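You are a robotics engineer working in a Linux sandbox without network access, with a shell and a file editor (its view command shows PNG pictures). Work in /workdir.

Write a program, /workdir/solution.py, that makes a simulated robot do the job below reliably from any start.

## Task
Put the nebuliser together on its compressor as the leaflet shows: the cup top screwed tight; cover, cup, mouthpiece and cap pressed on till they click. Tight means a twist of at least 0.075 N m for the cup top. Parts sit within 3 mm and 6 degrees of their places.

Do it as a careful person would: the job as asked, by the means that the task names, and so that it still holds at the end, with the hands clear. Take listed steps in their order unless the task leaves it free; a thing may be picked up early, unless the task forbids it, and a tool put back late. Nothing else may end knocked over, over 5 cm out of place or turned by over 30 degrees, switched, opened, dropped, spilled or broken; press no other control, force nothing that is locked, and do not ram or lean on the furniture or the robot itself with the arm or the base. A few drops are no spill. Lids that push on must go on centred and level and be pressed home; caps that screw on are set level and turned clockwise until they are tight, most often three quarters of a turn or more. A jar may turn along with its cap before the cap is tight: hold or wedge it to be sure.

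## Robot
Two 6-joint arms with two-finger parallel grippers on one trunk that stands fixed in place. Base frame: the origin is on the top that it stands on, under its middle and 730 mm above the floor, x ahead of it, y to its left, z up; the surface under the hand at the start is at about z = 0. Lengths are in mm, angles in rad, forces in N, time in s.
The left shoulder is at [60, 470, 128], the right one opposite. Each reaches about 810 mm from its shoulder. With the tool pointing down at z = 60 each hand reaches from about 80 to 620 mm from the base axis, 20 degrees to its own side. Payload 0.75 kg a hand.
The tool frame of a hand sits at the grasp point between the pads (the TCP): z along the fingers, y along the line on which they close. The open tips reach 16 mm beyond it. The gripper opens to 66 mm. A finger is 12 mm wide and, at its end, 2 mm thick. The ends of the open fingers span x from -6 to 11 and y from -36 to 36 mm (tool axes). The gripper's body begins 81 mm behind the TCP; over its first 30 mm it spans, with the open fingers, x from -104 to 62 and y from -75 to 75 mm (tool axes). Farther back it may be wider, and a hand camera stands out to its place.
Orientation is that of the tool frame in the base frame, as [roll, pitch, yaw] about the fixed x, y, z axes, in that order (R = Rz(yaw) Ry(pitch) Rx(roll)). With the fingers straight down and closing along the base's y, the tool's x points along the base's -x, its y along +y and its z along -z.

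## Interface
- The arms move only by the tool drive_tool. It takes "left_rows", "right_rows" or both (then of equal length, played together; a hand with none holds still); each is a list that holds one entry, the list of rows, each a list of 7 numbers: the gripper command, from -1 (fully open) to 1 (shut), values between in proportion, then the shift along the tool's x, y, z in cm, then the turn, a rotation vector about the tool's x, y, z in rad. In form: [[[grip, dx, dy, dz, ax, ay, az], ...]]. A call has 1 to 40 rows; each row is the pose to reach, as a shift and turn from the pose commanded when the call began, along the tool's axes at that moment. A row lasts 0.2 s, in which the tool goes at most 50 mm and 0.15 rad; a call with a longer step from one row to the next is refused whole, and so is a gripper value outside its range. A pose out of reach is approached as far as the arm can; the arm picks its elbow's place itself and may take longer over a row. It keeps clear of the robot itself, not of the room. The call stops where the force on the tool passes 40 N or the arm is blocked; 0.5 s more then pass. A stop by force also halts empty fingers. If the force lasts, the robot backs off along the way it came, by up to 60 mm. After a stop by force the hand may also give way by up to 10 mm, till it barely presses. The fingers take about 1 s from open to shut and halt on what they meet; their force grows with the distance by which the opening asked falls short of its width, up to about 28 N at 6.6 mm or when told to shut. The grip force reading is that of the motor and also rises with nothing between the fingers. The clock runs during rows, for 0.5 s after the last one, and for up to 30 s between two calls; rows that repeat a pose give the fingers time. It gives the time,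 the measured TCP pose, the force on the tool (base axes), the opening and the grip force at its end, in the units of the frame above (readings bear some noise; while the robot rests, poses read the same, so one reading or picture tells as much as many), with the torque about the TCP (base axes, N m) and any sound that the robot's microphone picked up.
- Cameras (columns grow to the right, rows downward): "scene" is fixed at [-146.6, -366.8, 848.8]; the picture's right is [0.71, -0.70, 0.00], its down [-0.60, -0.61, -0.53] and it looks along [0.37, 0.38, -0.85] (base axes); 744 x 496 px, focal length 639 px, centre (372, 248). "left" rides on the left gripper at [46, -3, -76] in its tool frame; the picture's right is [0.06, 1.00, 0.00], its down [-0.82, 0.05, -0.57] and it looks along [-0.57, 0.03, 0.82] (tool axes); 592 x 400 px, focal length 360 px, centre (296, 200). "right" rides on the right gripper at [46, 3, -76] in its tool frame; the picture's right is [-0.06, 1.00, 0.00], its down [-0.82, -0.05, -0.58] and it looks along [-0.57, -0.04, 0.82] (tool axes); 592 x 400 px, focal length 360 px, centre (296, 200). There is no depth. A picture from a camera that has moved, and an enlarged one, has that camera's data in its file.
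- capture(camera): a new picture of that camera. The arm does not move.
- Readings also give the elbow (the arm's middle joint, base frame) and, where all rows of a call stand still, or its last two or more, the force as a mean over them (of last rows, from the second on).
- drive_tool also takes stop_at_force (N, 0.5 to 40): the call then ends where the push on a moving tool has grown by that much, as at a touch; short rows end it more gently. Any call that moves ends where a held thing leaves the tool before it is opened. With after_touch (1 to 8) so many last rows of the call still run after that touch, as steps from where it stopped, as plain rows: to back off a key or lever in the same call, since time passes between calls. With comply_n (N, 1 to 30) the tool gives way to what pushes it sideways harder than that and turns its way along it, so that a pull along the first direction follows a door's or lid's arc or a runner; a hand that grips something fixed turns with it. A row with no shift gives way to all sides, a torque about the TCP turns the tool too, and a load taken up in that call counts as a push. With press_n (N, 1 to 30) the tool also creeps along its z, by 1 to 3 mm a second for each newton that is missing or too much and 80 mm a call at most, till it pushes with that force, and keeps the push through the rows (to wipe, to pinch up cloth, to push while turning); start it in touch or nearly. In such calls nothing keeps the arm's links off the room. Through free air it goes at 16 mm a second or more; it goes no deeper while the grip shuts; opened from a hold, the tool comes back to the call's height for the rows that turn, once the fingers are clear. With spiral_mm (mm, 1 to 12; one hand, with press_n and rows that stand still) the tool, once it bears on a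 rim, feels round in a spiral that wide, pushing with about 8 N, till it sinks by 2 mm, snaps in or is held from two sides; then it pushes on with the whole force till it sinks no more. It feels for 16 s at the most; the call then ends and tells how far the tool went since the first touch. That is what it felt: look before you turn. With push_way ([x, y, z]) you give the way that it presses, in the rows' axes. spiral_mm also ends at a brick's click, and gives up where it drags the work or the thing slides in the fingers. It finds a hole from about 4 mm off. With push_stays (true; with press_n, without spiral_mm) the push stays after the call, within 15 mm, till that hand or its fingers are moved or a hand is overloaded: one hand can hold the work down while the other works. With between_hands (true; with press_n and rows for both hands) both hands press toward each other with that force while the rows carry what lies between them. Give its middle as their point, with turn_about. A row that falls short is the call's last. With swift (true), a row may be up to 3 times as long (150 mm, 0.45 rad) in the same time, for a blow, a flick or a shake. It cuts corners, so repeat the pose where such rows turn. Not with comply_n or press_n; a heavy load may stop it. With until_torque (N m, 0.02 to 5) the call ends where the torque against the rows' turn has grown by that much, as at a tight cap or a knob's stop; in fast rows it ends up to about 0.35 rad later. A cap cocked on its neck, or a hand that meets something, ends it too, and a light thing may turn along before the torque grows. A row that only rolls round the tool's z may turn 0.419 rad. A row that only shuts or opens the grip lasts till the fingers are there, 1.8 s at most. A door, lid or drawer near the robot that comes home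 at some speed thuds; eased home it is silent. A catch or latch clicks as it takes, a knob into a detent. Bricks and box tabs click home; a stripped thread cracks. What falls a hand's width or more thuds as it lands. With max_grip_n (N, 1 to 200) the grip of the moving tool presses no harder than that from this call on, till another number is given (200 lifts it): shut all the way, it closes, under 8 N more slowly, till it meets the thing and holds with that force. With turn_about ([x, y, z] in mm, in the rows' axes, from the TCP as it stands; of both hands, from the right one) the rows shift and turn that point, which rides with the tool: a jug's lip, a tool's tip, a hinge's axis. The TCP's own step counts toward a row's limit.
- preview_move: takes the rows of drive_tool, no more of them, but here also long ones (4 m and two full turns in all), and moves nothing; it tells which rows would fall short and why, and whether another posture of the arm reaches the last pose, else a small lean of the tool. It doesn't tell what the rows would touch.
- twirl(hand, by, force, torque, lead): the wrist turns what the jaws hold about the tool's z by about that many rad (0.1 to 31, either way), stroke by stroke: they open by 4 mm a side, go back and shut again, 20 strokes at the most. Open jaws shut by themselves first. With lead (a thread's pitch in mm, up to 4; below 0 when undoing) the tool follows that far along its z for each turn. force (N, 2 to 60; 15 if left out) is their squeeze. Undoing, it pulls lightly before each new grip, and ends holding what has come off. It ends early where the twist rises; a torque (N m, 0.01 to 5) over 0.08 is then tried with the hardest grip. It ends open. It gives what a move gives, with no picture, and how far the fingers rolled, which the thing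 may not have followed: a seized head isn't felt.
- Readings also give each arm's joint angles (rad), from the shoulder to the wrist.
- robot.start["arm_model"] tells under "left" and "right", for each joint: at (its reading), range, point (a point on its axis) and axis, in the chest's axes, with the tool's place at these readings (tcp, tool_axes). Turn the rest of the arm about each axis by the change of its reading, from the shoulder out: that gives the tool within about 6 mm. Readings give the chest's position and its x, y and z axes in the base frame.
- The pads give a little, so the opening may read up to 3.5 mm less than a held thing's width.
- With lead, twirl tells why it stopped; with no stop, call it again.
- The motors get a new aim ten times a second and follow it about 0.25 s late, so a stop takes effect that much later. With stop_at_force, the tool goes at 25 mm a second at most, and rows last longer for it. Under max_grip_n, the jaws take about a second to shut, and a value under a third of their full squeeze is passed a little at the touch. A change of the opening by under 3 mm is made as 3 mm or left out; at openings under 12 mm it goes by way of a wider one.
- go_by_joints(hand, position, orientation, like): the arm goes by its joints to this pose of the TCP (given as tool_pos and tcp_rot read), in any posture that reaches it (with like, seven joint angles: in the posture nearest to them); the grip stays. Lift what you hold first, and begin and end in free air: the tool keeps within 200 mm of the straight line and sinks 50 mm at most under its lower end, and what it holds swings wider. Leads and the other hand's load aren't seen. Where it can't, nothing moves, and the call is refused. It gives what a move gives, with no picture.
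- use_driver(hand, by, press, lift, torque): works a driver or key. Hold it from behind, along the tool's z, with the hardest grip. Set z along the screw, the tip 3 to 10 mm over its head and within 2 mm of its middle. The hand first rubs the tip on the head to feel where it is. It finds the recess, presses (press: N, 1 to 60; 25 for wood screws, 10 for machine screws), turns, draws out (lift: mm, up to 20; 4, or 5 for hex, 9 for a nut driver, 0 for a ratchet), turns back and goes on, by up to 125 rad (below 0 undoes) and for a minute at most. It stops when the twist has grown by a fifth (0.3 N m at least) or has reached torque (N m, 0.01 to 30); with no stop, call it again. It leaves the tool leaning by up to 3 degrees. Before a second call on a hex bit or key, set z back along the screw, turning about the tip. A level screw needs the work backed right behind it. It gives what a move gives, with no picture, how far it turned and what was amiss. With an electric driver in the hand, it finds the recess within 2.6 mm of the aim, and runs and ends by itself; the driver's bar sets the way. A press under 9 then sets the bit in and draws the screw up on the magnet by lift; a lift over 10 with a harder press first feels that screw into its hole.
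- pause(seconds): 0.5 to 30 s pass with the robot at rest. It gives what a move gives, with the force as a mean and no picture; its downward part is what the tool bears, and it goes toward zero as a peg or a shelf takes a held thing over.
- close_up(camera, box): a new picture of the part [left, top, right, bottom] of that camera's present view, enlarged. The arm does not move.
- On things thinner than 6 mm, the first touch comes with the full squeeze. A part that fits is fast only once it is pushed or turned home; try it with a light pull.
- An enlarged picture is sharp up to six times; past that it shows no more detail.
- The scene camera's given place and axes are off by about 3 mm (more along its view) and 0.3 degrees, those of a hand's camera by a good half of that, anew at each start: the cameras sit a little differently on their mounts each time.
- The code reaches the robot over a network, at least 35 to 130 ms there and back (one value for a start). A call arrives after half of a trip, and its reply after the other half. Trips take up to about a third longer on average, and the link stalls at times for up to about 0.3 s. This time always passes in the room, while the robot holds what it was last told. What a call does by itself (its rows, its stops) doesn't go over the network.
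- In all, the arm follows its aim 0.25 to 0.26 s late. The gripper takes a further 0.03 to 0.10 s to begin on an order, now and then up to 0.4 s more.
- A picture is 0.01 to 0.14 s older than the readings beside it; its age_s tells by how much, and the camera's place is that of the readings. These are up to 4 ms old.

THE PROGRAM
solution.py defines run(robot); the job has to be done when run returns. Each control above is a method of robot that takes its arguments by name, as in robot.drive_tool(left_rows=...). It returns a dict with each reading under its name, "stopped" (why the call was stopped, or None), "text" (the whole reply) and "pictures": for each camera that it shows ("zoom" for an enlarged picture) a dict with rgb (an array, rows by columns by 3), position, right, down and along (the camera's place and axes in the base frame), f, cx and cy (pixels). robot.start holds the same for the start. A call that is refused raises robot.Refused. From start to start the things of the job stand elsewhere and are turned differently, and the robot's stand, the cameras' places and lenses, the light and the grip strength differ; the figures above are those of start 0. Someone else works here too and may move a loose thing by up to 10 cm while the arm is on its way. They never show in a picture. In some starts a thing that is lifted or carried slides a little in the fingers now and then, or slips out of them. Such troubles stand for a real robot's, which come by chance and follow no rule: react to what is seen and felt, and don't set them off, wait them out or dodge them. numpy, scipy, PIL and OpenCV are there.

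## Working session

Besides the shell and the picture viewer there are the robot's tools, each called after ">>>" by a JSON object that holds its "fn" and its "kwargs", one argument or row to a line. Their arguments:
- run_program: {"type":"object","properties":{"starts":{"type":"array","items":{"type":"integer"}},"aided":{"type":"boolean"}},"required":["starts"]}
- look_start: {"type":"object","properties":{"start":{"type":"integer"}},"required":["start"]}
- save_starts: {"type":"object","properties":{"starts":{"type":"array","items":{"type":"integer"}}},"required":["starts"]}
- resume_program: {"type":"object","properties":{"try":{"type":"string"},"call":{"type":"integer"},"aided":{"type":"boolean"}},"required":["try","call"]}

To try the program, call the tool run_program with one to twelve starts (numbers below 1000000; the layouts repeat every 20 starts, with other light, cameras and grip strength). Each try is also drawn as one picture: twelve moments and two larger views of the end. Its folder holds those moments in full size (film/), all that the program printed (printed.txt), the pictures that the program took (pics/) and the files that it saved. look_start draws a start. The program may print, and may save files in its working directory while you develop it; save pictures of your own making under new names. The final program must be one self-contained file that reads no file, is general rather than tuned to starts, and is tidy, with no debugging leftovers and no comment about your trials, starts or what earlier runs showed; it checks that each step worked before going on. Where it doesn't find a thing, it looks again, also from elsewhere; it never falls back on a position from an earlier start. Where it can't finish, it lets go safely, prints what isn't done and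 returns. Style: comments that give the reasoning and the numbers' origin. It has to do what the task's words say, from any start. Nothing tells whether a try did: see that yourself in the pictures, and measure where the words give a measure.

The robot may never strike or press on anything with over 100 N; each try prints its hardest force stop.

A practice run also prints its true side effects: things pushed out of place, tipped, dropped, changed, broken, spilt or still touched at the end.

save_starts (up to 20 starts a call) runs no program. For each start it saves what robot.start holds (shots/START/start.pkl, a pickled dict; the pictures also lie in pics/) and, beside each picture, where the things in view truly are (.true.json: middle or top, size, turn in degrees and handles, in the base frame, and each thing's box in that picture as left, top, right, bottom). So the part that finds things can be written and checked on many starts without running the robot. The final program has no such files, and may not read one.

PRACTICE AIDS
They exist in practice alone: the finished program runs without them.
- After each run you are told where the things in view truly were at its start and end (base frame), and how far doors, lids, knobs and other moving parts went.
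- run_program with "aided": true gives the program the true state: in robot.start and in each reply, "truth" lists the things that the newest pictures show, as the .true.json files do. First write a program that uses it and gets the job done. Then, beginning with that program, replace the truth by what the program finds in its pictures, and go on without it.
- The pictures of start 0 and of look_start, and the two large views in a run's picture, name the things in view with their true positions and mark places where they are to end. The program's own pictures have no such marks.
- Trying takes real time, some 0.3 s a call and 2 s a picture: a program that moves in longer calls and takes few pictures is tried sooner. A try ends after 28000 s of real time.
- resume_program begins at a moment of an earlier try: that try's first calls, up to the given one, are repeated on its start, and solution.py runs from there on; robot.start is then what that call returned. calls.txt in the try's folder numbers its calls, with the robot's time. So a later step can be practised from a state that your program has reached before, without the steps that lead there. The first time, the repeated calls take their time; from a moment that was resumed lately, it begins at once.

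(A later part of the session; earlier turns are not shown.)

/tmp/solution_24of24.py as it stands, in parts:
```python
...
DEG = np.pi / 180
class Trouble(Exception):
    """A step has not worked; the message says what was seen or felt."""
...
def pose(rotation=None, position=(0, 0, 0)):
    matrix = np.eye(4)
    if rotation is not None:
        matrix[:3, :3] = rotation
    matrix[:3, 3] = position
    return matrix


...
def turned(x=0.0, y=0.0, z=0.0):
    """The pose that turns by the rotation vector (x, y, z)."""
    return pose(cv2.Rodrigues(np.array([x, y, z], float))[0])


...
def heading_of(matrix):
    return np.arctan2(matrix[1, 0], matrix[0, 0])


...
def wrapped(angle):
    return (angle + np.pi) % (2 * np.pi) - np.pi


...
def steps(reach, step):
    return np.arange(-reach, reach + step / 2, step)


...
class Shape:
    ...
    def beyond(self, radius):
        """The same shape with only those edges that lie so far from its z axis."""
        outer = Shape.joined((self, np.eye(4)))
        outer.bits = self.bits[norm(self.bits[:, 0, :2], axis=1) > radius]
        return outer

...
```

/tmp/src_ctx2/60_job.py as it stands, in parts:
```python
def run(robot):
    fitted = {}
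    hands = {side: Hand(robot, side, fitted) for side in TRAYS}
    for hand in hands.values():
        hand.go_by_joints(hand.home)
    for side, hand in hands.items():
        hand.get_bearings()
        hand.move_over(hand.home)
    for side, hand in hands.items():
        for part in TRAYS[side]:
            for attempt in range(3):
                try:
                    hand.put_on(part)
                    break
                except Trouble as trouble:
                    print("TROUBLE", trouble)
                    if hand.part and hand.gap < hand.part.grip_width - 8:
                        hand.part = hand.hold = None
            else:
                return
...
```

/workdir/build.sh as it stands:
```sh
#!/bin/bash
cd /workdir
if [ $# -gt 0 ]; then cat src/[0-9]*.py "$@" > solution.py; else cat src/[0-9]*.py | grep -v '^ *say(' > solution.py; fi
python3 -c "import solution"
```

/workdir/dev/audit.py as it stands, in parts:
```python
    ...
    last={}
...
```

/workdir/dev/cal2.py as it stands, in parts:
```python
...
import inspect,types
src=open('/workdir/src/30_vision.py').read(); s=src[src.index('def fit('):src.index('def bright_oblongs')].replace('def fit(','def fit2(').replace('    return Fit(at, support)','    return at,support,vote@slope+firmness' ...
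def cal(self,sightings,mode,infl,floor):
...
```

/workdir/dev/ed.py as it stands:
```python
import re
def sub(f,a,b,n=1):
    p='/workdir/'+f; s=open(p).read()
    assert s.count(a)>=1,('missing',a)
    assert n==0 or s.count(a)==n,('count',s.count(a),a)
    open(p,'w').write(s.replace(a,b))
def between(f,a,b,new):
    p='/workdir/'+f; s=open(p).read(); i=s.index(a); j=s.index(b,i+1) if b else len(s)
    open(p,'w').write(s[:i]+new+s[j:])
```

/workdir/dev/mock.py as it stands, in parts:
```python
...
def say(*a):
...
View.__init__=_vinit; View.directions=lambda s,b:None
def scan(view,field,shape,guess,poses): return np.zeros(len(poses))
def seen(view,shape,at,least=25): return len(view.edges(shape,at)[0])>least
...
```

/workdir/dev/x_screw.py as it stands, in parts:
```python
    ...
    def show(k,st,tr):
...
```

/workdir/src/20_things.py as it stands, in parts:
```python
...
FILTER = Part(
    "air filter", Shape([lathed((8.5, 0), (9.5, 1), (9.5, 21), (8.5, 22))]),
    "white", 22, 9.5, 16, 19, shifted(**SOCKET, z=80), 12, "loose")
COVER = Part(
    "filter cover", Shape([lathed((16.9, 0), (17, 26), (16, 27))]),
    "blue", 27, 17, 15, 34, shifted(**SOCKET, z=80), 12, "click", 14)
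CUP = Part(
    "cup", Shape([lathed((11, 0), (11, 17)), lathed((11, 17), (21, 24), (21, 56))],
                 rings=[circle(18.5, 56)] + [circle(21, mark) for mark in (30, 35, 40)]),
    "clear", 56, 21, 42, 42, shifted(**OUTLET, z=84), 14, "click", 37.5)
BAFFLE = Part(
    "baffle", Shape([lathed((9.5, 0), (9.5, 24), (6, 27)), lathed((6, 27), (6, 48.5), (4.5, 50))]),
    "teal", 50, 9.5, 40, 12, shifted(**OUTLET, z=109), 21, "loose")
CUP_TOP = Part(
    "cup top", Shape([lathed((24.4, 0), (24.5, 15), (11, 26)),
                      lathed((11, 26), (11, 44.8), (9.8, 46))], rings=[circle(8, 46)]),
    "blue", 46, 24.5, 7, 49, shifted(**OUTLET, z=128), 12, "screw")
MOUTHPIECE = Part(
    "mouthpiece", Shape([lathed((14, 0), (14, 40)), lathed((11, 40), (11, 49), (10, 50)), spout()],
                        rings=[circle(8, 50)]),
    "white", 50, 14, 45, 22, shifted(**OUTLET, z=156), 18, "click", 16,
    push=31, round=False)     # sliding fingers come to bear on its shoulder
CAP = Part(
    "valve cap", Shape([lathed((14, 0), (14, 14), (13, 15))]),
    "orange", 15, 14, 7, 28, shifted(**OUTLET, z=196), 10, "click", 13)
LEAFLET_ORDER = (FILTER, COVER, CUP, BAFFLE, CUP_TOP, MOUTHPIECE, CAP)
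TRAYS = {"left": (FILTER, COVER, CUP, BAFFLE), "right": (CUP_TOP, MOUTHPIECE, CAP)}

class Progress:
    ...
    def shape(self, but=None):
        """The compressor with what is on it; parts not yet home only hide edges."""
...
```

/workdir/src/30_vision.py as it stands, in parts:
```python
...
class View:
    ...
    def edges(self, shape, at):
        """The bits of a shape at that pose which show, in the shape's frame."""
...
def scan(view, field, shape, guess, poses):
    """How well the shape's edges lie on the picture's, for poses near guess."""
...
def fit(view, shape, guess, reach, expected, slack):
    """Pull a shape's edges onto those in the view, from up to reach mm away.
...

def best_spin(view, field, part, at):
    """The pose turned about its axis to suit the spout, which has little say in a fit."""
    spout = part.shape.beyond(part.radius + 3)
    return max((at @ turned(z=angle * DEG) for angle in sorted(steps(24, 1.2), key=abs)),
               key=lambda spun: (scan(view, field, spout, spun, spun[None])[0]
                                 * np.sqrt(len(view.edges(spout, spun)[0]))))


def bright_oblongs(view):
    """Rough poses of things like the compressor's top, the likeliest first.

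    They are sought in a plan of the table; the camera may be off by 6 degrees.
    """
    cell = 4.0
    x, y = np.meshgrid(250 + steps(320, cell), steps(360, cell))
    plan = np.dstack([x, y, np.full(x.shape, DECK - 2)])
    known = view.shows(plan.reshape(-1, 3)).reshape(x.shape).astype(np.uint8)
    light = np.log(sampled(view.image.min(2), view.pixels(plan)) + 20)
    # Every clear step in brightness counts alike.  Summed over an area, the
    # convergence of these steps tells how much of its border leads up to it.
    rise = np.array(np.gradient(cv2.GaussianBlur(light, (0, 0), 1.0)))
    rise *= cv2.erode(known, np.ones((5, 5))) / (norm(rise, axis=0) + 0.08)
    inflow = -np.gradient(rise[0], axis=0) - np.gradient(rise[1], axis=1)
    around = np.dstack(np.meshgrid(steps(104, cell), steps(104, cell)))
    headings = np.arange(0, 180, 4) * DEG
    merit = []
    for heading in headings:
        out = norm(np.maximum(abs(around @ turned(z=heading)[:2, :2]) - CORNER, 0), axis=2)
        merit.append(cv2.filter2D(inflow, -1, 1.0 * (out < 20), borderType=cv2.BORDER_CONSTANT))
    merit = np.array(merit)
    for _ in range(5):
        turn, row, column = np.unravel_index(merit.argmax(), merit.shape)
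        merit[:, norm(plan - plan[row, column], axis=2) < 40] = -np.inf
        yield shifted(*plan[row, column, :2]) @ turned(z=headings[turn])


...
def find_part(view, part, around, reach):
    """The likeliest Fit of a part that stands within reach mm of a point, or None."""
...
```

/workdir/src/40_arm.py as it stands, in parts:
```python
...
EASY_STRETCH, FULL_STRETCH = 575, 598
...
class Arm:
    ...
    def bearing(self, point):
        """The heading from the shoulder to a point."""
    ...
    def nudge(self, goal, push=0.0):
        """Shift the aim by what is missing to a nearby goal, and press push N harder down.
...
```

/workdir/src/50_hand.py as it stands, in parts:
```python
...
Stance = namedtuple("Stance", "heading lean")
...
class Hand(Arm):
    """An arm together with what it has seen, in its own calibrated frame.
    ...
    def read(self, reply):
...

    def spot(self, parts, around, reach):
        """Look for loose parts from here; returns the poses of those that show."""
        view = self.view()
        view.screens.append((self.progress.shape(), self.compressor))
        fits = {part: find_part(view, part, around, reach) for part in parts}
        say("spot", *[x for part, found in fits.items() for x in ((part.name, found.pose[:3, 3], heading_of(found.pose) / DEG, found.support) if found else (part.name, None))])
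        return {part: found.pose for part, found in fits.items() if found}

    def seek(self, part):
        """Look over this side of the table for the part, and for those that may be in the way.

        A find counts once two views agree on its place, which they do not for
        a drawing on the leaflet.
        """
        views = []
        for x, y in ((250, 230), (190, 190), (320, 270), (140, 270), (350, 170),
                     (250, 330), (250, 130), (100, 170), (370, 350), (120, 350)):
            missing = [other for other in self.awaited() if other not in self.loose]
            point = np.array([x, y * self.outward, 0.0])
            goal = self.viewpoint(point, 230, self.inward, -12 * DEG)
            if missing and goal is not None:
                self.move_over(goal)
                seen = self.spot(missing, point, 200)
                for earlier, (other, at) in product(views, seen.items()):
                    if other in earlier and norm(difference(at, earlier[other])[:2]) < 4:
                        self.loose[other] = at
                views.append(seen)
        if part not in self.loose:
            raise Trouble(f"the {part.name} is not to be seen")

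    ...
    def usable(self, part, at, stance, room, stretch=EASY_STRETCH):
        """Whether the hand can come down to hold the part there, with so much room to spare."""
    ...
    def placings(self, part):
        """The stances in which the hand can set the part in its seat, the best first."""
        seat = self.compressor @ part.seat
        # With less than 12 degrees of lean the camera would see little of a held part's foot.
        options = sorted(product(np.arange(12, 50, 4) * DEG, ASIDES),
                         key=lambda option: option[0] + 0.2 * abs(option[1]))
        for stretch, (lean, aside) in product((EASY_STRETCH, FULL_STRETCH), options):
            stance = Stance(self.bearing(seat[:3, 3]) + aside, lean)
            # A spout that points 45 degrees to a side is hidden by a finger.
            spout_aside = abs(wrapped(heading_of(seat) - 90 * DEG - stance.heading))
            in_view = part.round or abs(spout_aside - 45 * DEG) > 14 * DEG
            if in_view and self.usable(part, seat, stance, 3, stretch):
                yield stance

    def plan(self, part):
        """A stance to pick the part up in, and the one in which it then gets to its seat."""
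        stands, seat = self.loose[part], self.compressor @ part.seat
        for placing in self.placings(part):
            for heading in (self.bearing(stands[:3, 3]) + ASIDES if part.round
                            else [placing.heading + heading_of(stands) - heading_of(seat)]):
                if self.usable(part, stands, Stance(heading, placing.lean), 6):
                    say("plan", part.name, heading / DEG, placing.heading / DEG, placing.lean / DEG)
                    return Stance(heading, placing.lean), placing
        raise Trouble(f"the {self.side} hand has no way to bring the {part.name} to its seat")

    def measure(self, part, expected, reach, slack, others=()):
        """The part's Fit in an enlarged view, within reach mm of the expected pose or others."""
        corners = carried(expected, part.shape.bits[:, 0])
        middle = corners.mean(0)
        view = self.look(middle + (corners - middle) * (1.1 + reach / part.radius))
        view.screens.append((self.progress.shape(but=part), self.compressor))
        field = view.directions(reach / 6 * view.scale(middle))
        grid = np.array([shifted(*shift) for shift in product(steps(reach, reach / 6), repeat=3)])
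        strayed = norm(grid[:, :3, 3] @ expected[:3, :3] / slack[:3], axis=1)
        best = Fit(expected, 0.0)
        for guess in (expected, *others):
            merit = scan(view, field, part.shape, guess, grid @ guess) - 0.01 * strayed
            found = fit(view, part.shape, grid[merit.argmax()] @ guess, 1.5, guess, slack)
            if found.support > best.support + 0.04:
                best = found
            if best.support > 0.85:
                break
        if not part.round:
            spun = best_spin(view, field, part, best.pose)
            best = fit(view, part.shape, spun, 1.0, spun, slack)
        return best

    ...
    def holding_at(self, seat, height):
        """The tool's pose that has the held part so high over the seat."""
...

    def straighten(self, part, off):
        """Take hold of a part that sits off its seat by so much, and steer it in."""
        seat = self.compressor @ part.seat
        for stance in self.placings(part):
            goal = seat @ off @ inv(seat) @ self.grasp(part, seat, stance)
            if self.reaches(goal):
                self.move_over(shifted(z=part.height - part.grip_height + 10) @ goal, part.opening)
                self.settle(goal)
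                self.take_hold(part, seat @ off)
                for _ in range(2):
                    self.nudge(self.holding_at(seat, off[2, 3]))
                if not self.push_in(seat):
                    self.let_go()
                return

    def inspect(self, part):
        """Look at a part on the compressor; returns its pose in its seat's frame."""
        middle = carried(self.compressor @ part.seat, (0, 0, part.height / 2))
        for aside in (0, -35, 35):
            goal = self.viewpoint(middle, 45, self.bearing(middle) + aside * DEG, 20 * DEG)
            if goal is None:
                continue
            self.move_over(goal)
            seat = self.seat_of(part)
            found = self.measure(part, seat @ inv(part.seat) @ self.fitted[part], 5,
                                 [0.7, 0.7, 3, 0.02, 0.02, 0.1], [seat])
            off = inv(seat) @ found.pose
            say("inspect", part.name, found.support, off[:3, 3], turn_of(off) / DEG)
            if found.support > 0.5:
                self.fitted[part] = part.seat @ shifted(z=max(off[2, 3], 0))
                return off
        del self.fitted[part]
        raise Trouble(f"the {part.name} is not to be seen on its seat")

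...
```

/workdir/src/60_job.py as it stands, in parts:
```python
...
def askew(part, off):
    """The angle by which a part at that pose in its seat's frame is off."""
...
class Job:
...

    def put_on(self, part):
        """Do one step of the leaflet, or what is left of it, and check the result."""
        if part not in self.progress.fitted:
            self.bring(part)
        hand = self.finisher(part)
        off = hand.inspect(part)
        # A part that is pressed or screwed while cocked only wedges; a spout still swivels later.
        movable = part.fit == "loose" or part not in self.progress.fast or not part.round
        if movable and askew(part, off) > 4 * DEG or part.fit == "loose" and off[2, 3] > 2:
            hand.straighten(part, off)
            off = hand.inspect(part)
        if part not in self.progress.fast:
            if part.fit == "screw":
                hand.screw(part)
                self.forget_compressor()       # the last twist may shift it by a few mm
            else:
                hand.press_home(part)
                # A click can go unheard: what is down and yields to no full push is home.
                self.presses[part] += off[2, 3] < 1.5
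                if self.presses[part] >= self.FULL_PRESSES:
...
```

```bash
cd /workdir && python3 dev/mock.py "range(20)" plan | grep "plan mouth" | awk '{printf "%s/%s ",$5,$6}' > /tmp/p_old & 
cd /workdir && sleep 3 && python3 - <<'E'
exec(open('dev/ed.py').read())
H='src/50_hand.py'
sub('src/20_things.py','''TRAYS = {"left": (FILTER, COVER, CUP, BAFFLE), "right": (CUP_TOP, MOUTHPIECE, CAP)}''','''# What is laid out on either side, the parts that are easiest to tell first.
TRAYS = {"left": (COVER, BAFFLE, CUP, FILTER), "right": (CUP_TOP, CAP, MOUTHPIECE)}''')
between(H,'    def spot(','    def seek(','''    def spot(self, parts, around, reach):
        """Look for loose parts from here; returns the poses of those that show.

        Each part that is known hides its place, or the cup's stem could pass for the filter.
        """
        view, seen = self.view(), {}
        view.screens.append((self.progress.shape(), self.compressor))
        view.screens += [(part.shape, at) for part, at in self.loose.items() if part not in parts]
        for part in parts:
            found = find_part(view, part, around, reach)
            say("spot", part.name, *((found.pose[:3, 3], heading_of(found.pose) / DEG, found.support) if found else (None,)))
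            if found:
                seen[part] = found.pose
                view.screens.append((part.shape, found.pose))
        return seen

''')
sub(H,'''        raise Trouble(f"the {self.side} hand has no way''','''        self.loose.clear()       # something may have been mistaken, so look again next time
        raise Trouble(f"the {self.side} hand has no way''')
between(H,'        for stretch, (lean, aside) in product(','    def plan(','''        for fussy, (lean, aside) in product((True, False), options):
            stance = Stance(self.bearing(seat[:3, 3]) + aside, lean)
            # A spout is hidden by a finger if it points half aside, by its part if it points back.
            spout_aside = abs(wrapped(heading_of(seat) - 90 * DEG - stance.heading)) / DEG
            in_view = part.round or spout_aside < 15 or 62 < spout_aside < 150
            if (in_view or not fussy) and self.usable(part, seat, stance, 3,
                                                      EASY_STRETCH if fussy else FULL_STRETCH):
                yield stance

''')
between('src/30_vision.py','def best_spin(','def bright_oblongs(','''def best_spin(view, field, part, at, most):
    """The pose turned about its axis to suit the spout, which has little say in a fit.

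    It is left as it is where the spout would be hidden, or no turn is better than
    chance, which matches up to 0.4 of the edges.
    """
    spout = part.shape.beyond(part.radius + 3)
    if len(view.edges(spout, at)[0]) < 18:
        return at
    spins = np.array([at @ turned(z=angle) for angle in steps(most, 1.2 * DEG)])
    matches = np.array([scan(view, field, spout, spun, spun[None])[0] for spun in spins])
    best = np.argmax(matches * np.sqrt([len(view.edges(spout, spun)[0]) for spun in spins]))
    return spins[best] if matches[best] > 0.4 else at


''')
sub(H,'''    def measure(self, part, expected, reach, slack, others=()):
        """The part's Fit in an enlarged view, within reach mm of the expected pose or others."""
''','''    def measure(self, part, expected, reach, slack, others=(), spin=18 * DEG):
        """The part's Fit in an enlarged view, within reach mm of the expected pose or others.

        A spout is sought as far as spin to either side.
        """
''')
sub(H,'best_spin(view, field, part, best.pose)','best_spin(view, field, part, best.pose, spin)')
sub(H,'''[0.7, 0.7, 3, 0.02, 0.02, 0.1], [seat])''','''[0.7, 0.7, 3, 0.02, 0.02, 0.1], [seat], spin=np.pi)''')
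sub(H,'''    def straighten(self, part, off):
        """Take hold of a part that sits off its seat by so much, and steer it in."""
        seat = self.compressor @ part.seat
''','''    def straighten(self, part, off, spin=0.0):
        """Take hold of a part that sits so far off its seat, turned by spin, and steer it in."""
        seat = self.compressor @ part.seat @ turned(z=spin)
''')
sub(H,'''    def inspect(self, part):
''','''    def swivel(self, part, off):
        """Turn a part that has clicked on until its spout points the right way.

        It drags the cup top along, which stays tight only if it goes back by less
        than a third of its last 25 degrees; else the way is clockwise all round.
        """
        back = 8 * DEG
        turn = (heading_of(off) + back) % (2 * np.pi) - back
        count = 1 + int(turn / (25 * DEG))       # so far, a nudge stays on the part's axis
        for left in reversed(range(count)):
            self.straighten(part, turned(z=turn / count), left * turn / count)

    def inspect(self, part):
''')
between('src/60_job.py','        # A part that is pressed or screwed while cocked','        if part not in self.progress.fast:','''        if part in self.progress.fast and not part.round:
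            if abs(heading_of(off)) > 4.5 * DEG:
                hand.swivel(part, off)
                off = hand.inspect(part)
        elif part.fit == "loose" or part not in self.progress.fast:
            # A part that is pressed or screwed while cocked only wedges.
            if askew(part, off) > 4 * DEG or part.fit == "loose" and off[2, 3] > 2:
                hand.straighten(part, off)
                off = hand.inspect(part)
''')
sub('dev/mock.py','def scan(view,field,shape,guess,poses)','def best_spin(v,f,p,at,most): return at\ndef scan(view,field,shape,guess,poses)')
E
python3 dev/mock.py "range(20)" plan > /tmp/m1; wait; cat /tmp/p_old; echo; grep "plan mouth" /tmp/m1 | awk '{printf "%s/%s ",$5,$6}'; echo; grep -c together /tmp/m1; grep -v "plan\|layout\|calls\|together" /tmp/m1 | head
```

```text
67.8/12.0 63.0/12.0 58.5/12.0 79.3/12.0 73.4/12.0 96.4/16.0 79.5/12.0 53.3/12.0 73.2/12.0 66.9/12.0 48.7/12.0 77.1/12.0 73.0/12.0 72.4/12.0 85.3/20.0 49.0/12.0 57.0/12.0 65.7/12.0 55.2/12.0 56.6/12.0 
47.8/12.0 83.0/12.0 58.5/12.0 79.3/12.0 73.4/12.0 96.4/16.0 79.5/12.0 53.3/12.0 73.2/12.0 66.9/12.0 48.7/12.0 77.1/12.0 73.0/12.0 72.4/12.0 95.3/24.0 49.0/12.0 67.0/12.0 65.7/12.0 55.2/12.0 56.6/12.0 
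20
```

```bash
cd /workdir && python3 - <<'E'
exec(open('dev/ed.py').read())
J='src/60_job.py'
between(J,'        off = hand.inspect(part)\n        if part in self.progress.fast and','        if part not in self.progress.fast:\n            if part.fit','''        off = self.set_right(hand, part)
''')
sub(J,'''    def put_on(self, part):
''','''    def set_right(self, hand, part):
        """Inspect the part and correct it if need be; returns its pose in its seat's frame."""
        off = hand.inspect(part)
        if part.fit == "loose" or part not in self.progress.fast:
            # A part that is pressed or screwed while cocked only wedges.
            if askew(part, off) > 4 * DEG or part.fit == "loose" and off[2, 3] > 2:
                hand.straighten(part, off)
                return hand.inspect(part)
        elif not part.round and abs(heading_of(off)) > 4.5 * DEG:     # 6 less a picture's error
            hand.swivel(part, off)
            return hand.inspect(part)
        return off

    def put_on(self, part):
''')
E
cat > dev/x_yaw.py <<'E'

_lu=Hand.line_up
def _line_up(s):
    seat=_lu(s)
    a={-64:-14,-119:-7,-112:35,170:-35}
    a=[v for k,v in a.items() if abs(wrapped(heading_of(seat)-k*DEG))<3*DEG]
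    if s.part is MOUTHPIECE and a:
        say('FORCED',a[0]); seat=seat@turned(z=a[0]*DEG); s.nudge(s.holding_at(seat,s.part.meets+9))
    return seat
Hand.line_up=_line_up
E
sed -n '/def put_on/,/def free_hand/p' src/60_job.py; ./build.sh dev/x_yaw.py dev/debug.py; python3 dev/mock.py "(1,)"
```

```text
    def put_on(self, part):
        """Do one step of the leaflet, or what is left of it, and check the result."""
        if part not in self.progress.fitted:
            self.bring(part)
        hand = self.finisher(part)
        off = self.set_right(hand, part)
        if part not in self.progress.fast:
            if part.fit == "screw":
                hand.screw(part)
                self.forget_compressor()       # the last twist may shift it by a few mm
            else:
                hand.press_home(part)
                # A click can go unheard: what is down and yields to no full push is home.
                self.presses[part] += off[2, 3] < 1.5
                if self.presses[part] >= self.FULL_PRESSES:
                    self.progress.fast.add(part)
            if part not in self.progress.fast:
                raise Trouble("it is on its seat, but not fast")
            off = self.use(hand).inspect(part)
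        if norm(off[:3, 3]) > 3 or askew(part, off) > 6 * DEG:      # the task's tolerances
            if part.fit == "screw":
                self.progress.doubt(part)
            raise Trouble(f"it sits {norm(off[:3, 3]):.1f} mm and "
                          f"{askew(part, off) / DEG:.0f} degrees off its place")
        self.progress.confirm(part)

    def free_hand(self):
layout 1
The nebuliser is put together.
   calls 469 10s
```

>>> {"fn": "run_program", "kwargs": {
  "starts": [17701,845611,140,141,154,156,151,142,143,144,146,161],
  "aided": true
}}

```text
start 17701: the program ran to its end; ended at 714 s after 482 calls; force stops 0; side effects: none; picture: runs/039_start17701/film.png
truly, at the start (base frame, mm): nebuliser compressor middle [294.0, -89.0, 49.0], turned -180.0 degrees; air filter middle [287.0, 130.0, 15.0], turned -90.0 degrees; baffle middle [387.0, 216.0, 29.0], turned -90.0 degrees; filter cover middle [291.0, 214.0, 18.0], turned -90.0 degrees; nebuliser cup middle [385.0, 136.0, 32.0], turned -90.0 degrees; cup top middle [357.0, -267.0, 27.0], turned -101.0 degrees; mouthpiece middle [301.0, -342.0, 29.0], turned -101.0 degrees; valve cap middle [256.0, -238.0, 12.0], turned -97.0 degrees; filter tray middle [339.0, 172.0, 7.0], turned -90.0 degrees; mouthpiece tray middle [302.0, -297.0, 7.0], turned -101.0 degrees; nebuliser leaflet middle [579.0, -102.0, 133.0], turned -89.0 degrees
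truly, at the end (base frame, mm): nebuliser compressor middle [294.0, -89.0, 49.0], turned -180.0 degrees; baffle middle [253.0, -90.0, 134.0], turned -124.0 degrees; filter cover middle [339.0, -94.0, 94.0], turned -76.0 degrees; nebuliser cup middle [254.0, -89.0, 112.0], turned -117.0 degrees; cup top middle [254.0, -89.0, 151.0], turned 108.0 degrees; mouthpiece middle [253.0, -67.0, 181.0], turned -179.0 degrees; valve cap middle [254.0, -89.0, 204.0], turned -81.0 degrees; mouthpiece tray middle [302.0, -297.0, 7.0], turned -101.0 degrees; filter tray middle [339.0, 172.0, 7.0], turned -90.0 degrees; nebuliser leaflet middle [579.0, -102.0, 133.0], turned -89.0 degrees
[482] The nebuliser is put together.
[482] cpu 83 wall 822

start 845611: the program ran to its end; ended at 708 s after 476 calls; force stops 0; side effects: none; picture: runs/039_start845611/film.png
truly, at the start (base frame, mm): nebuliser compressor middle [155.0, -9.0, 49.0], turned -88.0 degrees; air filter middle [79.0, 159.0, 15.0], turned -92.0 degrees; baffle middle [182.0, 242.0, 29.0], turned -92.0 degrees; filter cover middle [86.0, 243.0, 18.0], turned -92.0 degrees; nebuliser cup middle [177.0, 162.0, 32.0], turned -92.0 degrees; cup top middle [162.0, -215.0, 27.0], turned -99.0 degrees; mouthpiece middle [110.0, -292.0, 29.0], turned -99.0 degrees; valve cap middle [60.0, -191.0, 12.0], turned -94.0 degrees; nebuliser leaflet middle [386.0, -23.0, 133.0], turned -96.0 degrees; filter tray middle [132.0, 199.0, 7.0], turned -92.0 degrees; mouthpiece tray middle [108.0, -247.0, 7.0], turned -99.0 degrees
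truly, at the end (base frame, mm): nebuliser compressor middle [155.0, -10.0, 49.0], turned -88.0 degrees; baffle middle [156.0, -50.0, 134.0], turned -109.0 degrees; filter cover middle [159.0, 36.0, 94.0], turned -87.0 degrees; nebuliser cup middle [156.0, -50.0, 112.0], turned -100.0 degrees; cup top middle [156.0, -50.0, 151.0], turned 91.0 degrees; mouthpiece middle [134.0, -50.0, 181.0], turned -88.0 degrees; valve cap middle [156.0, -50.0, 204.0], turned -108.0 degrees; mouthpiece tray middle [108.0, -247.0, 7.0], turned -99.0 degrees; filter tray middle [133.0, 200.0, 7.0], turned -92.0 degrees; nebuliser leaflet middle [386.0, -23.0, 133.0], turned -96.0 degrees
[476] The nebuliser is put together.
[476] cpu 104 wall 862

start 140: the program ran to its end; ended at 677 s after 487 calls; force stops 0; side effects: none; picture: runs/039_start140/film.png
truly, at the start (base frame, mm): nebuliser compressor middle [207.0, -10.0, 49.0], turned -5.0 degrees; air filter middle [243.0, 144.0, 15.0], turned -87.0 degrees; baffle middle [338.0, 235.0, 29.0], turned -87.0 degrees; filter cover middle [242.0, 228.0, 18.0], turned -87.0 degrees; nebuliser cup middle [340.0, 155.0, 32.0], turned -87.0 degrees; cup top middle [297.0, -217.0, 27.0], turned -110.0 degrees; mouthpiece middle [231.0, -282.0, 29.0], turned -110.0 degrees; valve cap middle [201.0, -174.0, 12.0], turned -105.0 degrees; nebuliser leaflet middle [518.0, -62.0, 133.0], turned -89.0 degrees; filter tray middle [292.0, 188.0, 7.0], turned -87.0 degrees; mouthpiece tray middle [238.0, -238.0, 7.0], turned -110.0 degrees
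truly, at the end (base frame, mm): nebuliser compressor middle [207.0, -11.0, 49.0], turned -6.0 degrees; baffle middle [247.0, -15.0, 134.0], turned -126.0 degrees; filter cover middle [163.0, -1.0, 94.0], turned -112.0 degrees; nebuliser cup middle [247.0, -15.0, 112.0], turned -97.0 degrees; cup top middle [247.0, -15.0, 151.0], turned 60.0 degrees; mouthpiece middle [245.0, -37.0, 181.0], turned -5.0 degrees; valve cap middle [247.0, -15.0, 204.0], turned -102.0 degrees; mouthpiece tray middle [238.0, -238.0, 7.0], turned -110.0 degrees; filter tray middle [292.0, 189.0, 7.0], turned -87.0 degrees; nebuliser leaflet middle [518.0, -62.0, 133.0], turned -89.0 degrees
[487] The nebuliser is put together.
[487] cpu 82 wall 761

start 141: the program ran to its end; ended at 745 s after 497 calls; force stops 0; side effects: none; picture: runs/039_start141/film.png
truly, at the start (base frame, mm): nebuliser compressor middle [294.0, -89.0, 49.0], turned -180.0 degrees; air filter middle [287.0, 130.0, 15.0], turned -90.0 degrees; baffle middle [387.0, 216.0, 29.0], turned -90.0 degrees; filter cover middle [291.0, 214.0, 18.0], turned -90.0 degrees; nebuliser cup middle [385.0, 136.0, 32.0], turned -90.0 degrees; cup top middle [357.0, -267.0, 27.0], turned -101.0 degrees; mouthpiece middle [301.0, -342.0, 29.0], turned -101.0 degrees; valve cap middle [256.0, -238.0, 12.0], turned -97.0 degrees; mouthpiece tray middle [302.0, -297.0, 7.0], turned -101.0 degrees; filter tray middle [339.0, 172.0, 7.0], turned -90.0 degrees; nebuliser leaflet middle [579.0, -102.0, 133.0], turned -89.0 degrees
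truly, at the end (base frame, mm): nebuliser compressor middle [293.0, -90.0, 49.0], turned -179.0 degrees; baffle middle [253.0, -91.0, 134.0], turned -123.0 degrees; filter cover middle [338.0, -94.0, 94.0], turned -75.0 degrees; nebuliser cup middle [253.0, -91.0, 112.0], turned -116.0 degrees; cup top middle [253.0, -91.0, 151.0], turned 108.0 degrees; mouthpiece middle [252.0, -69.0, 181.0], turned -179.0 degrees; valve cap middle [253.0, -91.0, 204.0], turned -84.0 degrees; mouthpiece tray middle [302.0, -297.0, 7.0], turned -101.0 degrees; filter tray middle [339.0, 172.0, 7.0], turned -90.0 degrees; nebuliser leaflet middle [579.0, -102.0, 133.0], turned -89.0 degrees
[497] The nebuliser is put together.
[497] cpu 81 wall 855

start 154: the program ran to its end; ended at 801 s after 514 calls; force stops 0; side effects: none; picture: runs/039_start154/film.png
truly, at the start (base frame, mm): nebuliser compressor middle [304.0, -12.0, 49.0], turned 114.0 degrees; air filter middle [238.0, 166.0, 15.0], turned -88.0 degrees; baffle middle [336.0, 255.0, 29.0], turned -88.0 degrees; filter cover middle [240.0, 250.0, 18.0], turned -88.0 degrees; nebuliser cup middle [336.0, 175.0, 32.0], turned -88.0 degrees; cup top middle [346.0, -227.0, 27.0], turned -87.0 degrees; mouthpiece middle [310.0, -313.0, 29.0], turned -87.0 degrees; valve cap middle [241.0, -223.0, 12.0], turned -83.0 degrees; mouthpiece tray middle [300.0, -269.0, 7.0], turned -87.0 degrees; filter tray middle [289.0, 209.0, 7.0], turned -88.0 degrees; nebuliser leaflet middle [542.0, 20.0, 133.0], turned -95.0 degrees
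truly, at the end (base frame, mm): nebuliser compressor middle [303.0, -10.0, 49.0], turned 113.0 degrees; filter cover middle [316.0, -53.0, 94.0], turned -104.0 degrees; nebuliser cup middle [287.0, 27.0, 112.0], turned -105.0 degrees; cup top middle [287.0, 27.0, 151.0], turned 117.0 degrees; mouthpiece middle [307.0, 35.0, 181.0], turned 112.0 degrees; valve cap middle [287.0, 27.0, 204.0], turned -51.0 degrees; mouthpiece tray middle [301.0, -268.0, 7.0], turned -87.0 degrees; filter tray middle [289.0, 210.0, 7.0], turned -88.0 degrees
[514] The nebuliser is put together.
[514] cpu 95 wall 873

start 156: the program ran to its end; ended at 633 s after 448 calls; force stops 0; side effects: none; picture: runs/039_start156/film.png
truly, at the start (base frame, mm): nebuliser compressor middle [306.0, -23.0, 49.0], turned -54.0 degrees; air filter middle [238.0, 171.0, 15.0], turned -96.0 degrees; baffle middle [346.0, 246.0, 29.0], turned -96.0 degrees; filter cover middle [250.0, 254.0, 18.0], turned -96.0 degrees; nebuliser cup middle [336.0, 167.0, 32.0], turned -96.0 degrees; cup top middle [345.0, -219.0, 27.0], turned -89.0 degrees; mouthpiece middle [307.0, -304.0, 29.0], turned -89.0 degrees; valve cap middle [241.0, -213.0, 12.0], turned -85.0 degrees; filter tray middle [294.0, 207.0, 7.0], turned -96.0 degrees; mouthpiece tray middle [298.0, -260.0, 7.0], turned -89.0 degrees; nebuliser leaflet middle [550.0, -70.0, 133.0], turned -98.0 degrees
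truly, at the end (base frame, mm): nebuliser compressor middle [306.0, -23.0, 49.0], turned -54.0 degrees; baffle middle [329.0, -56.0, 134.0], turned -112.0 degrees; filter cover middle [284.0, 16.0, 94.0], turned -110.0 degrees; nebuliser cup middle [329.0, -56.0, 112.0], turned -110.0 degrees; cup top middle [329.0, -56.0, 151.0], turned 106.0 degrees; mouthpiece middle [312.0, -69.0, 181.0], turned -54.0 degrees; valve cap middle [329.0, -56.0, 204.0], turned -82.0 degrees; mouthpiece tray middle [298.0, -260.0, 7.0], turned -89.0 degrees; filter tray middle [294.0, 208.0, 7.0], turned -95.0 degrees; nebuliser leaflet middle [550.0, -70.0, 133.0], turned -98.0 degrees
[448] The nebuliser is put together.
[448] cpu 73 wall 700

start 151: the program ran to its end; ended at 738 s after 491 calls; force stops 0; side effects: none; picture: runs/039_start151/film.png
truly, at the start (base frame, mm): nebuliser compressor middle [155.0, -9.0, 49.0], turned -88.0 degrees; air filter middle [79.0, 159.0, 15.0], turned -92.0 degrees; baffle middle [182.0, 242.0, 29.0], turned -92.0 degrees; filter cover middle [86.0, 243.0, 18.0], turned -92.0 degrees; nebuliser cup middle [177.0, 162.0, 32.0], turned -92.0 degrees; cup top middle [162.0, -215.0, 27.0], turned -99.0 degrees; mouthpiece middle [110.0, -292.0, 29.0], turned -99.0 degrees; valve cap middle [60.0, -191.0, 12.0], turned -94.0 degrees; nebuliser leaflet middle [386.0, -23.0, 133.0], turned -96.0 degrees; filter tray middle [132.0, 199.0, 7.0], turned -92.0 degrees; mouthpiece tray middle [108.0, -247.0, 7.0], turned -99.0 degrees
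truly, at the end (base frame, mm): nebuliser compressor middle [155.0, -10.0, 49.0], turned -89.0 degrees; baffle middle [156.0, -50.0, 134.0], turned -110.0 degrees; filter cover middle [159.0, 35.0, 94.0], turned -86.0 degrees; nebuliser cup middle [156.0, -50.0, 112.0], turned -102.0 degrees; cup top middle [156.0, -50.0, 151.0], turned 90.0 degrees; mouthpiece middle [134.0, -50.0, 181.0], turned -88.0 degrees; valve cap middle [156.0, -49.0, 205.0], turned -108.0 degrees; mouthpiece tray middle [108.0, -247.0, 7.0], turned -99.0 degrees; filter tray middle [133.0, 200.0, 7.0], turned -92.0 degrees; nebuliser leaflet middle [386.0, -23.0, 133.0], turned -96.0 degrees
[491] The nebuliser is put together.
[491] cpu 105 wall 880

start 142: the program ran to its end; ended at 1090 s after 759 calls; force stops 0; side effects: none; picture: runs/039_start142/film.png
truly, at the start (base frame, mm): nebuliser compressor middle [273.0, -58.0, 49.0], turned -64.0 degrees; air filter middle [287.0, 149.0, 15.0], turned -89.0 degrees; baffle middle [385.0, 237.0, 29.0], turned -89.0 degrees; filter cover middle [289.0, 233.0, 18.0], turned -89.0 degrees; nebuliser cup middle [385.0, 157.0, 32.0], turned -89.0 degrees; cup top middle [343.0, -248.0, 27.0], turned -94.0 degrees; mouthpiece middle [297.0, -329.0, 29.0], turned -94.0 degrees; valve cap middle [240.0, -232.0, 12.0], turned -90.0 degrees; filter tray middle [338.0, 192.0, 7.0], turned -89.0 degrees; mouthpiece tray middle [292.0, -284.0, 7.0], turned -94.0 degrees; nebuliser leaflet middle [614.0, -12.0, 133.0], turned -89.0 degrees
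truly, at the end (base frame, mm): nebuliser compressor middle [273.0, -58.0, 49.0], turned -64.0 degrees; baffle middle [290.0, -93.0, 134.0], turned -91.0 degrees; filter cover middle [257.0, -15.0, 94.0], turned -111.0 degrees; nebuliser cup middle [290.0, -94.0, 112.0], turned -115.0 degrees; cup top middle [290.0, -94.0, 151.0], turned 126.0 degrees; mouthpiece middle [271.0, -103.0, 181.0], turned -64.0 degrees; valve cap middle [290.0, -94.0, 204.0], turned -93.0 degrees; mouthpiece tray middle [292.0, -285.0, 7.0], turned -94.0 degrees; filter tray middle [337.0, 192.0, 7.0], turned -88.0 degrees
[759] The nebuliser is put together.
[759] cpu 107 wall 1232

start 143: the program ran to its end; ended at 720 s after 527 calls; force stops 0; side effects: none; picture: runs/039_start143/film.png
truly, at the start (base frame, mm): nebuliser compressor middle [161.0, -5.0, 49.0], turned -119.0 degrees; air filter middle [136.0, 178.0, 15.0], turned -90.0 degrees; baffle middle [236.0, 264.0, 29.0], turned -90.0 degrees; filter cover middle [140.0, 262.0, 18.0], turned -90.0 degrees; nebuliser cup middle [234.0, 184.0, 32.0], turned -90.0 degrees; cup top middle [222.0, -182.0, 27.0], turned -90.0 degrees; mouthpiece middle [182.0, -267.0, 29.0], turned -90.0 degrees; valve cap middle [117.0, -174.0, 12.0], turned -85.0 degrees; nebuliser leaflet middle [437.0, 61.0, 133.0], turned -97.0 degrees; filter tray middle [188.0, 220.0, 7.0], turned -90.0 degrees; mouthpiece tray middle [174.0, -223.0, 7.0], turned -90.0 degrees
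truly, at the end (base frame, mm): nebuliser compressor middle [160.0, -5.0, 49.0], turned -119.0 degrees; baffle middle [141.0, -41.0, 134.0], turned -122.0 degrees; filter cover middle [186.0, 32.0, 94.0], turned -95.0 degrees; nebuliser cup middle [141.0, -41.0, 112.0], turned -113.0 degrees; cup top middle [141.0, -41.0, 151.0], turned 116.0 degrees; mouthpiece middle [122.0, -30.0, 181.0], turned -118.0 degrees; valve cap middle [141.0, -41.0, 204.0], turned -85.0 degrees; filter tray middle [188.0, 220.0, 7.0], turned -90.0 degrees; mouthpiece tray middle [174.0, -223.0, 7.0], turned -90.0 degrees; nebuliser leaflet middle [437.0, 61.0, 133.0], turned -97.0 degrees
[527] The nebuliser is put together.
[527] cpu 90 wall 806

start 144: the program ran to its end; ended at 750 s after 507 calls; force stops 0; side effects: none; picture: runs/039_start144/film.png
truly, at the start (base frame, mm): nebuliser compressor middle [185.0, -64.0, 49.0], turned -112.0 degrees; air filter middle [211.0, 172.0, 15.0], turned -95.0 degrees; baffle middle [318.0, 249.0, 29.0], turned -95.0 degrees; filter cover middle [222.0, 255.0, 18.0], turned -95.0 degrees; nebuliser cup middle [309.0, 170.0, 32.0], turned -95.0 degrees; cup top middle [286.0, -250.0, 27.0], turned -90.0 degrees; mouthpiece middle [246.0, -334.0, 29.0], turned -90.0 degrees; valve cap middle [182.0, -242.0, 12.0], turned -86.0 degrees; nebuliser leaflet middle [467.0, -146.0, 133.0], turned -92.0 degrees; filter tray middle [266.0, 209.0, 7.0], turned -95.0 degrees; mouthpiece tray middle [238.0, -290.0, 7.0], turned -90.0 degrees
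truly, at the end (base frame, mm): nebuliser compressor middle [185.0, -64.0, 49.0], turned -112.0 degrees; baffle middle [170.0, -101.0, 134.0], turned -122.0 degrees; filter cover middle [207.0, -24.0, 94.0], turned -116.0 degrees; nebuliser cup middle [170.0, -101.0, 112.0], turned -123.0 degrees; cup top middle [170.0, -101.0, 151.0], turned 89.0 degrees; mouthpiece middle [150.0, -92.0, 182.0], turned -113.0 degrees; valve cap middle [170.0, -100.0, 204.0], turned -74.0 degrees; mouthpiece tray middle [238.0, -290.0, 7.0], turned -90.0 degrees; filter tray middle [266.0, 210.0, 7.0], turned -95.0 degrees; nebuliser leaflet middle [467.0, -146.0, 133.0], turned -92.0 degrees
[507] The nebuliser is put together.
[507] cpu 96 wall 898

start 146: the program ran to its end; ended at 1192 s after 781 calls; force stops 0; side effects: none; picture: runs/039_start146/film.png
truly, at the start (base frame, mm): nebuliser compressor middle [174.0, -75.0, 49.0], turned 170.0 degrees; air filter middle [200.0, 152.0, 15.0], turned -86.0 degrees; baffle middle [295.0, 244.0, 29.0], turned -86.0 degrees; filter cover middle [199.0, 236.0, 18.0], turned -86.0 degrees; nebuliser cup middle [298.0, 164.0, 32.0], turned -86.0 degrees; cup top middle [328.0, -287.0, 27.0], turned -97.0 degrees; mouthpiece middle [278.0, -365.0, 29.0], turned -97.0 degrees; valve cap middle [226.0, -265.0, 12.0], turned -93.0 degrees; nebuliser leaflet middle [496.0, 32.0, 133.0], turned -93.0 degrees; filter tray middle [249.0, 198.0, 7.0], turned -86.0 degrees; mouthpiece tray middle [275.0, -320.0, 7.0], turned -97.0 degrees
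truly, at the end (base frame, mm): nebuliser compressor middle [173.0, -74.0, 49.0], turned 169.0 degrees; baffle middle [134.0, -66.0, 134.0], turned -125.0 degrees; filter cover middle [217.0, -87.0, 94.0], turned -102.0 degrees; nebuliser cup middle [134.0, -66.0, 112.0], turned -118.0 degrees; cup top middle [134.0, -66.0, 151.0], turned 142.0 degrees; mouthpiece middle [138.0, -45.0, 181.0], turned 169.0 degrees; valve cap middle [134.0, -66.0, 204.0], turned -63.0 degrees; mouthpiece tray middle [275.0, -320.0, 7.0], turned -97.0 degrees; filter tray middle [249.0, 198.0, 7.0], turned -86.0 degrees; nebuliser leaflet middle [496.0, 32.0, 133.0], turned -93.0 degrees
[708] With the mouthpiece: it sits 0.1 mm and 21 degrees off its place
[781] The nebuliser is put together.
[781] cpu 144 wall 1378

start 161: the program ran to its end; ended at 849 s after 573 calls; force stops 0; side effects: none; picture: runs/039_start161/film.png
truly, at the start (base frame, mm): nebuliser compressor middle [294.0, -89.0, 49.0], turned -180.0 degrees; air filter middle [287.0, 130.0, 15.0], turned -90.0 degrees; baffle middle [387.0, 216.0, 29.0], turned -90.0 degrees; filter cover middle [291.0, 214.0, 18.0], turned -90.0 degrees; nebuliser cup middle [385.0, 136.0, 32.0], turned -90.0 degrees; cup top middle [357.0, -267.0, 27.0], turned -101.0 degrees; mouthpiece middle [301.0, -342.0, 29.0], turned -101.0 degrees; valve cap middle [256.0, -238.0, 12.0], turned -97.0 degrees; filter tray middle [339.0, 172.0, 7.0], turned -90.0 degrees; mouthpiece tray middle [302.0, -297.0, 7.0], turned -101.0 degrees; nebuliser leaflet middle [579.0, -102.0, 133.0], turned -89.0 degrees
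truly, at the end (base frame, mm): nebuliser compressor middle [293.0, -88.0, 49.0], turned 180.0 degrees; baffle middle [254.0, -88.0, 134.0], turned -125.0 degrees; filter cover middle [338.0, -94.0, 94.0], turned -78.0 degrees; nebuliser cup middle [253.0, -88.0, 112.0], turned -117.0 degrees; cup top middle [253.0, -88.0, 151.0], turned 108.0 degrees; mouthpiece middle [254.0, -67.0, 181.0], turned 179.0 degrees; valve cap middle [253.0, -88.0, 204.0], turned -83.0 degrees; mouthpiece tray middle [302.0, -297.0, 7.0], turned -101.0 degrees; filter tray middle [340.0, 171.0, 7.0], turned -90.0 degrees; nebuliser leaflet middle [579.0, -102.0, 133.0], turned -89.0 degrees
[168] With the cup: the compressor is no longer where it was
[573] The nebuliser is put together.
[573] cpu 100 wall 889
```

```bash
cd /workdir && ./build.sh && wc solution.py && awk 'length>100' solution.py; grep -n 'say(\|truth\|open(' solution.py; grep '!!' runs/039_start146/say.txt | head; python3 dev/audit.py 039 | tail -40
```

```text
 1578  9517 76081 solution.py
[119]    !! drive_tool ['heard: snap']
[165]    !! drive_tool ['heard: snap']
[342]    !! drive_tool ['stopped in row 9 (right hand): the torque grew by the amount asked; the commanded pose is now the measured one']
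[429]    !! drive_tool ['heard: snap']
[772]    !! drive_tool ['heard: snap']
39_start140 [] []
39_start141 [] []
39_start142 [] []
39_start143 [] []
39_start144 [] []
39_start146 [] []
39_start151 [] []
39_start154 [] []
39_start156 [] []
39_start161 [] []
_start17701 [] ['[390] 0.15 -4.66 -1.15 -5.56 0.36 1.54']
start845611 [] []
```

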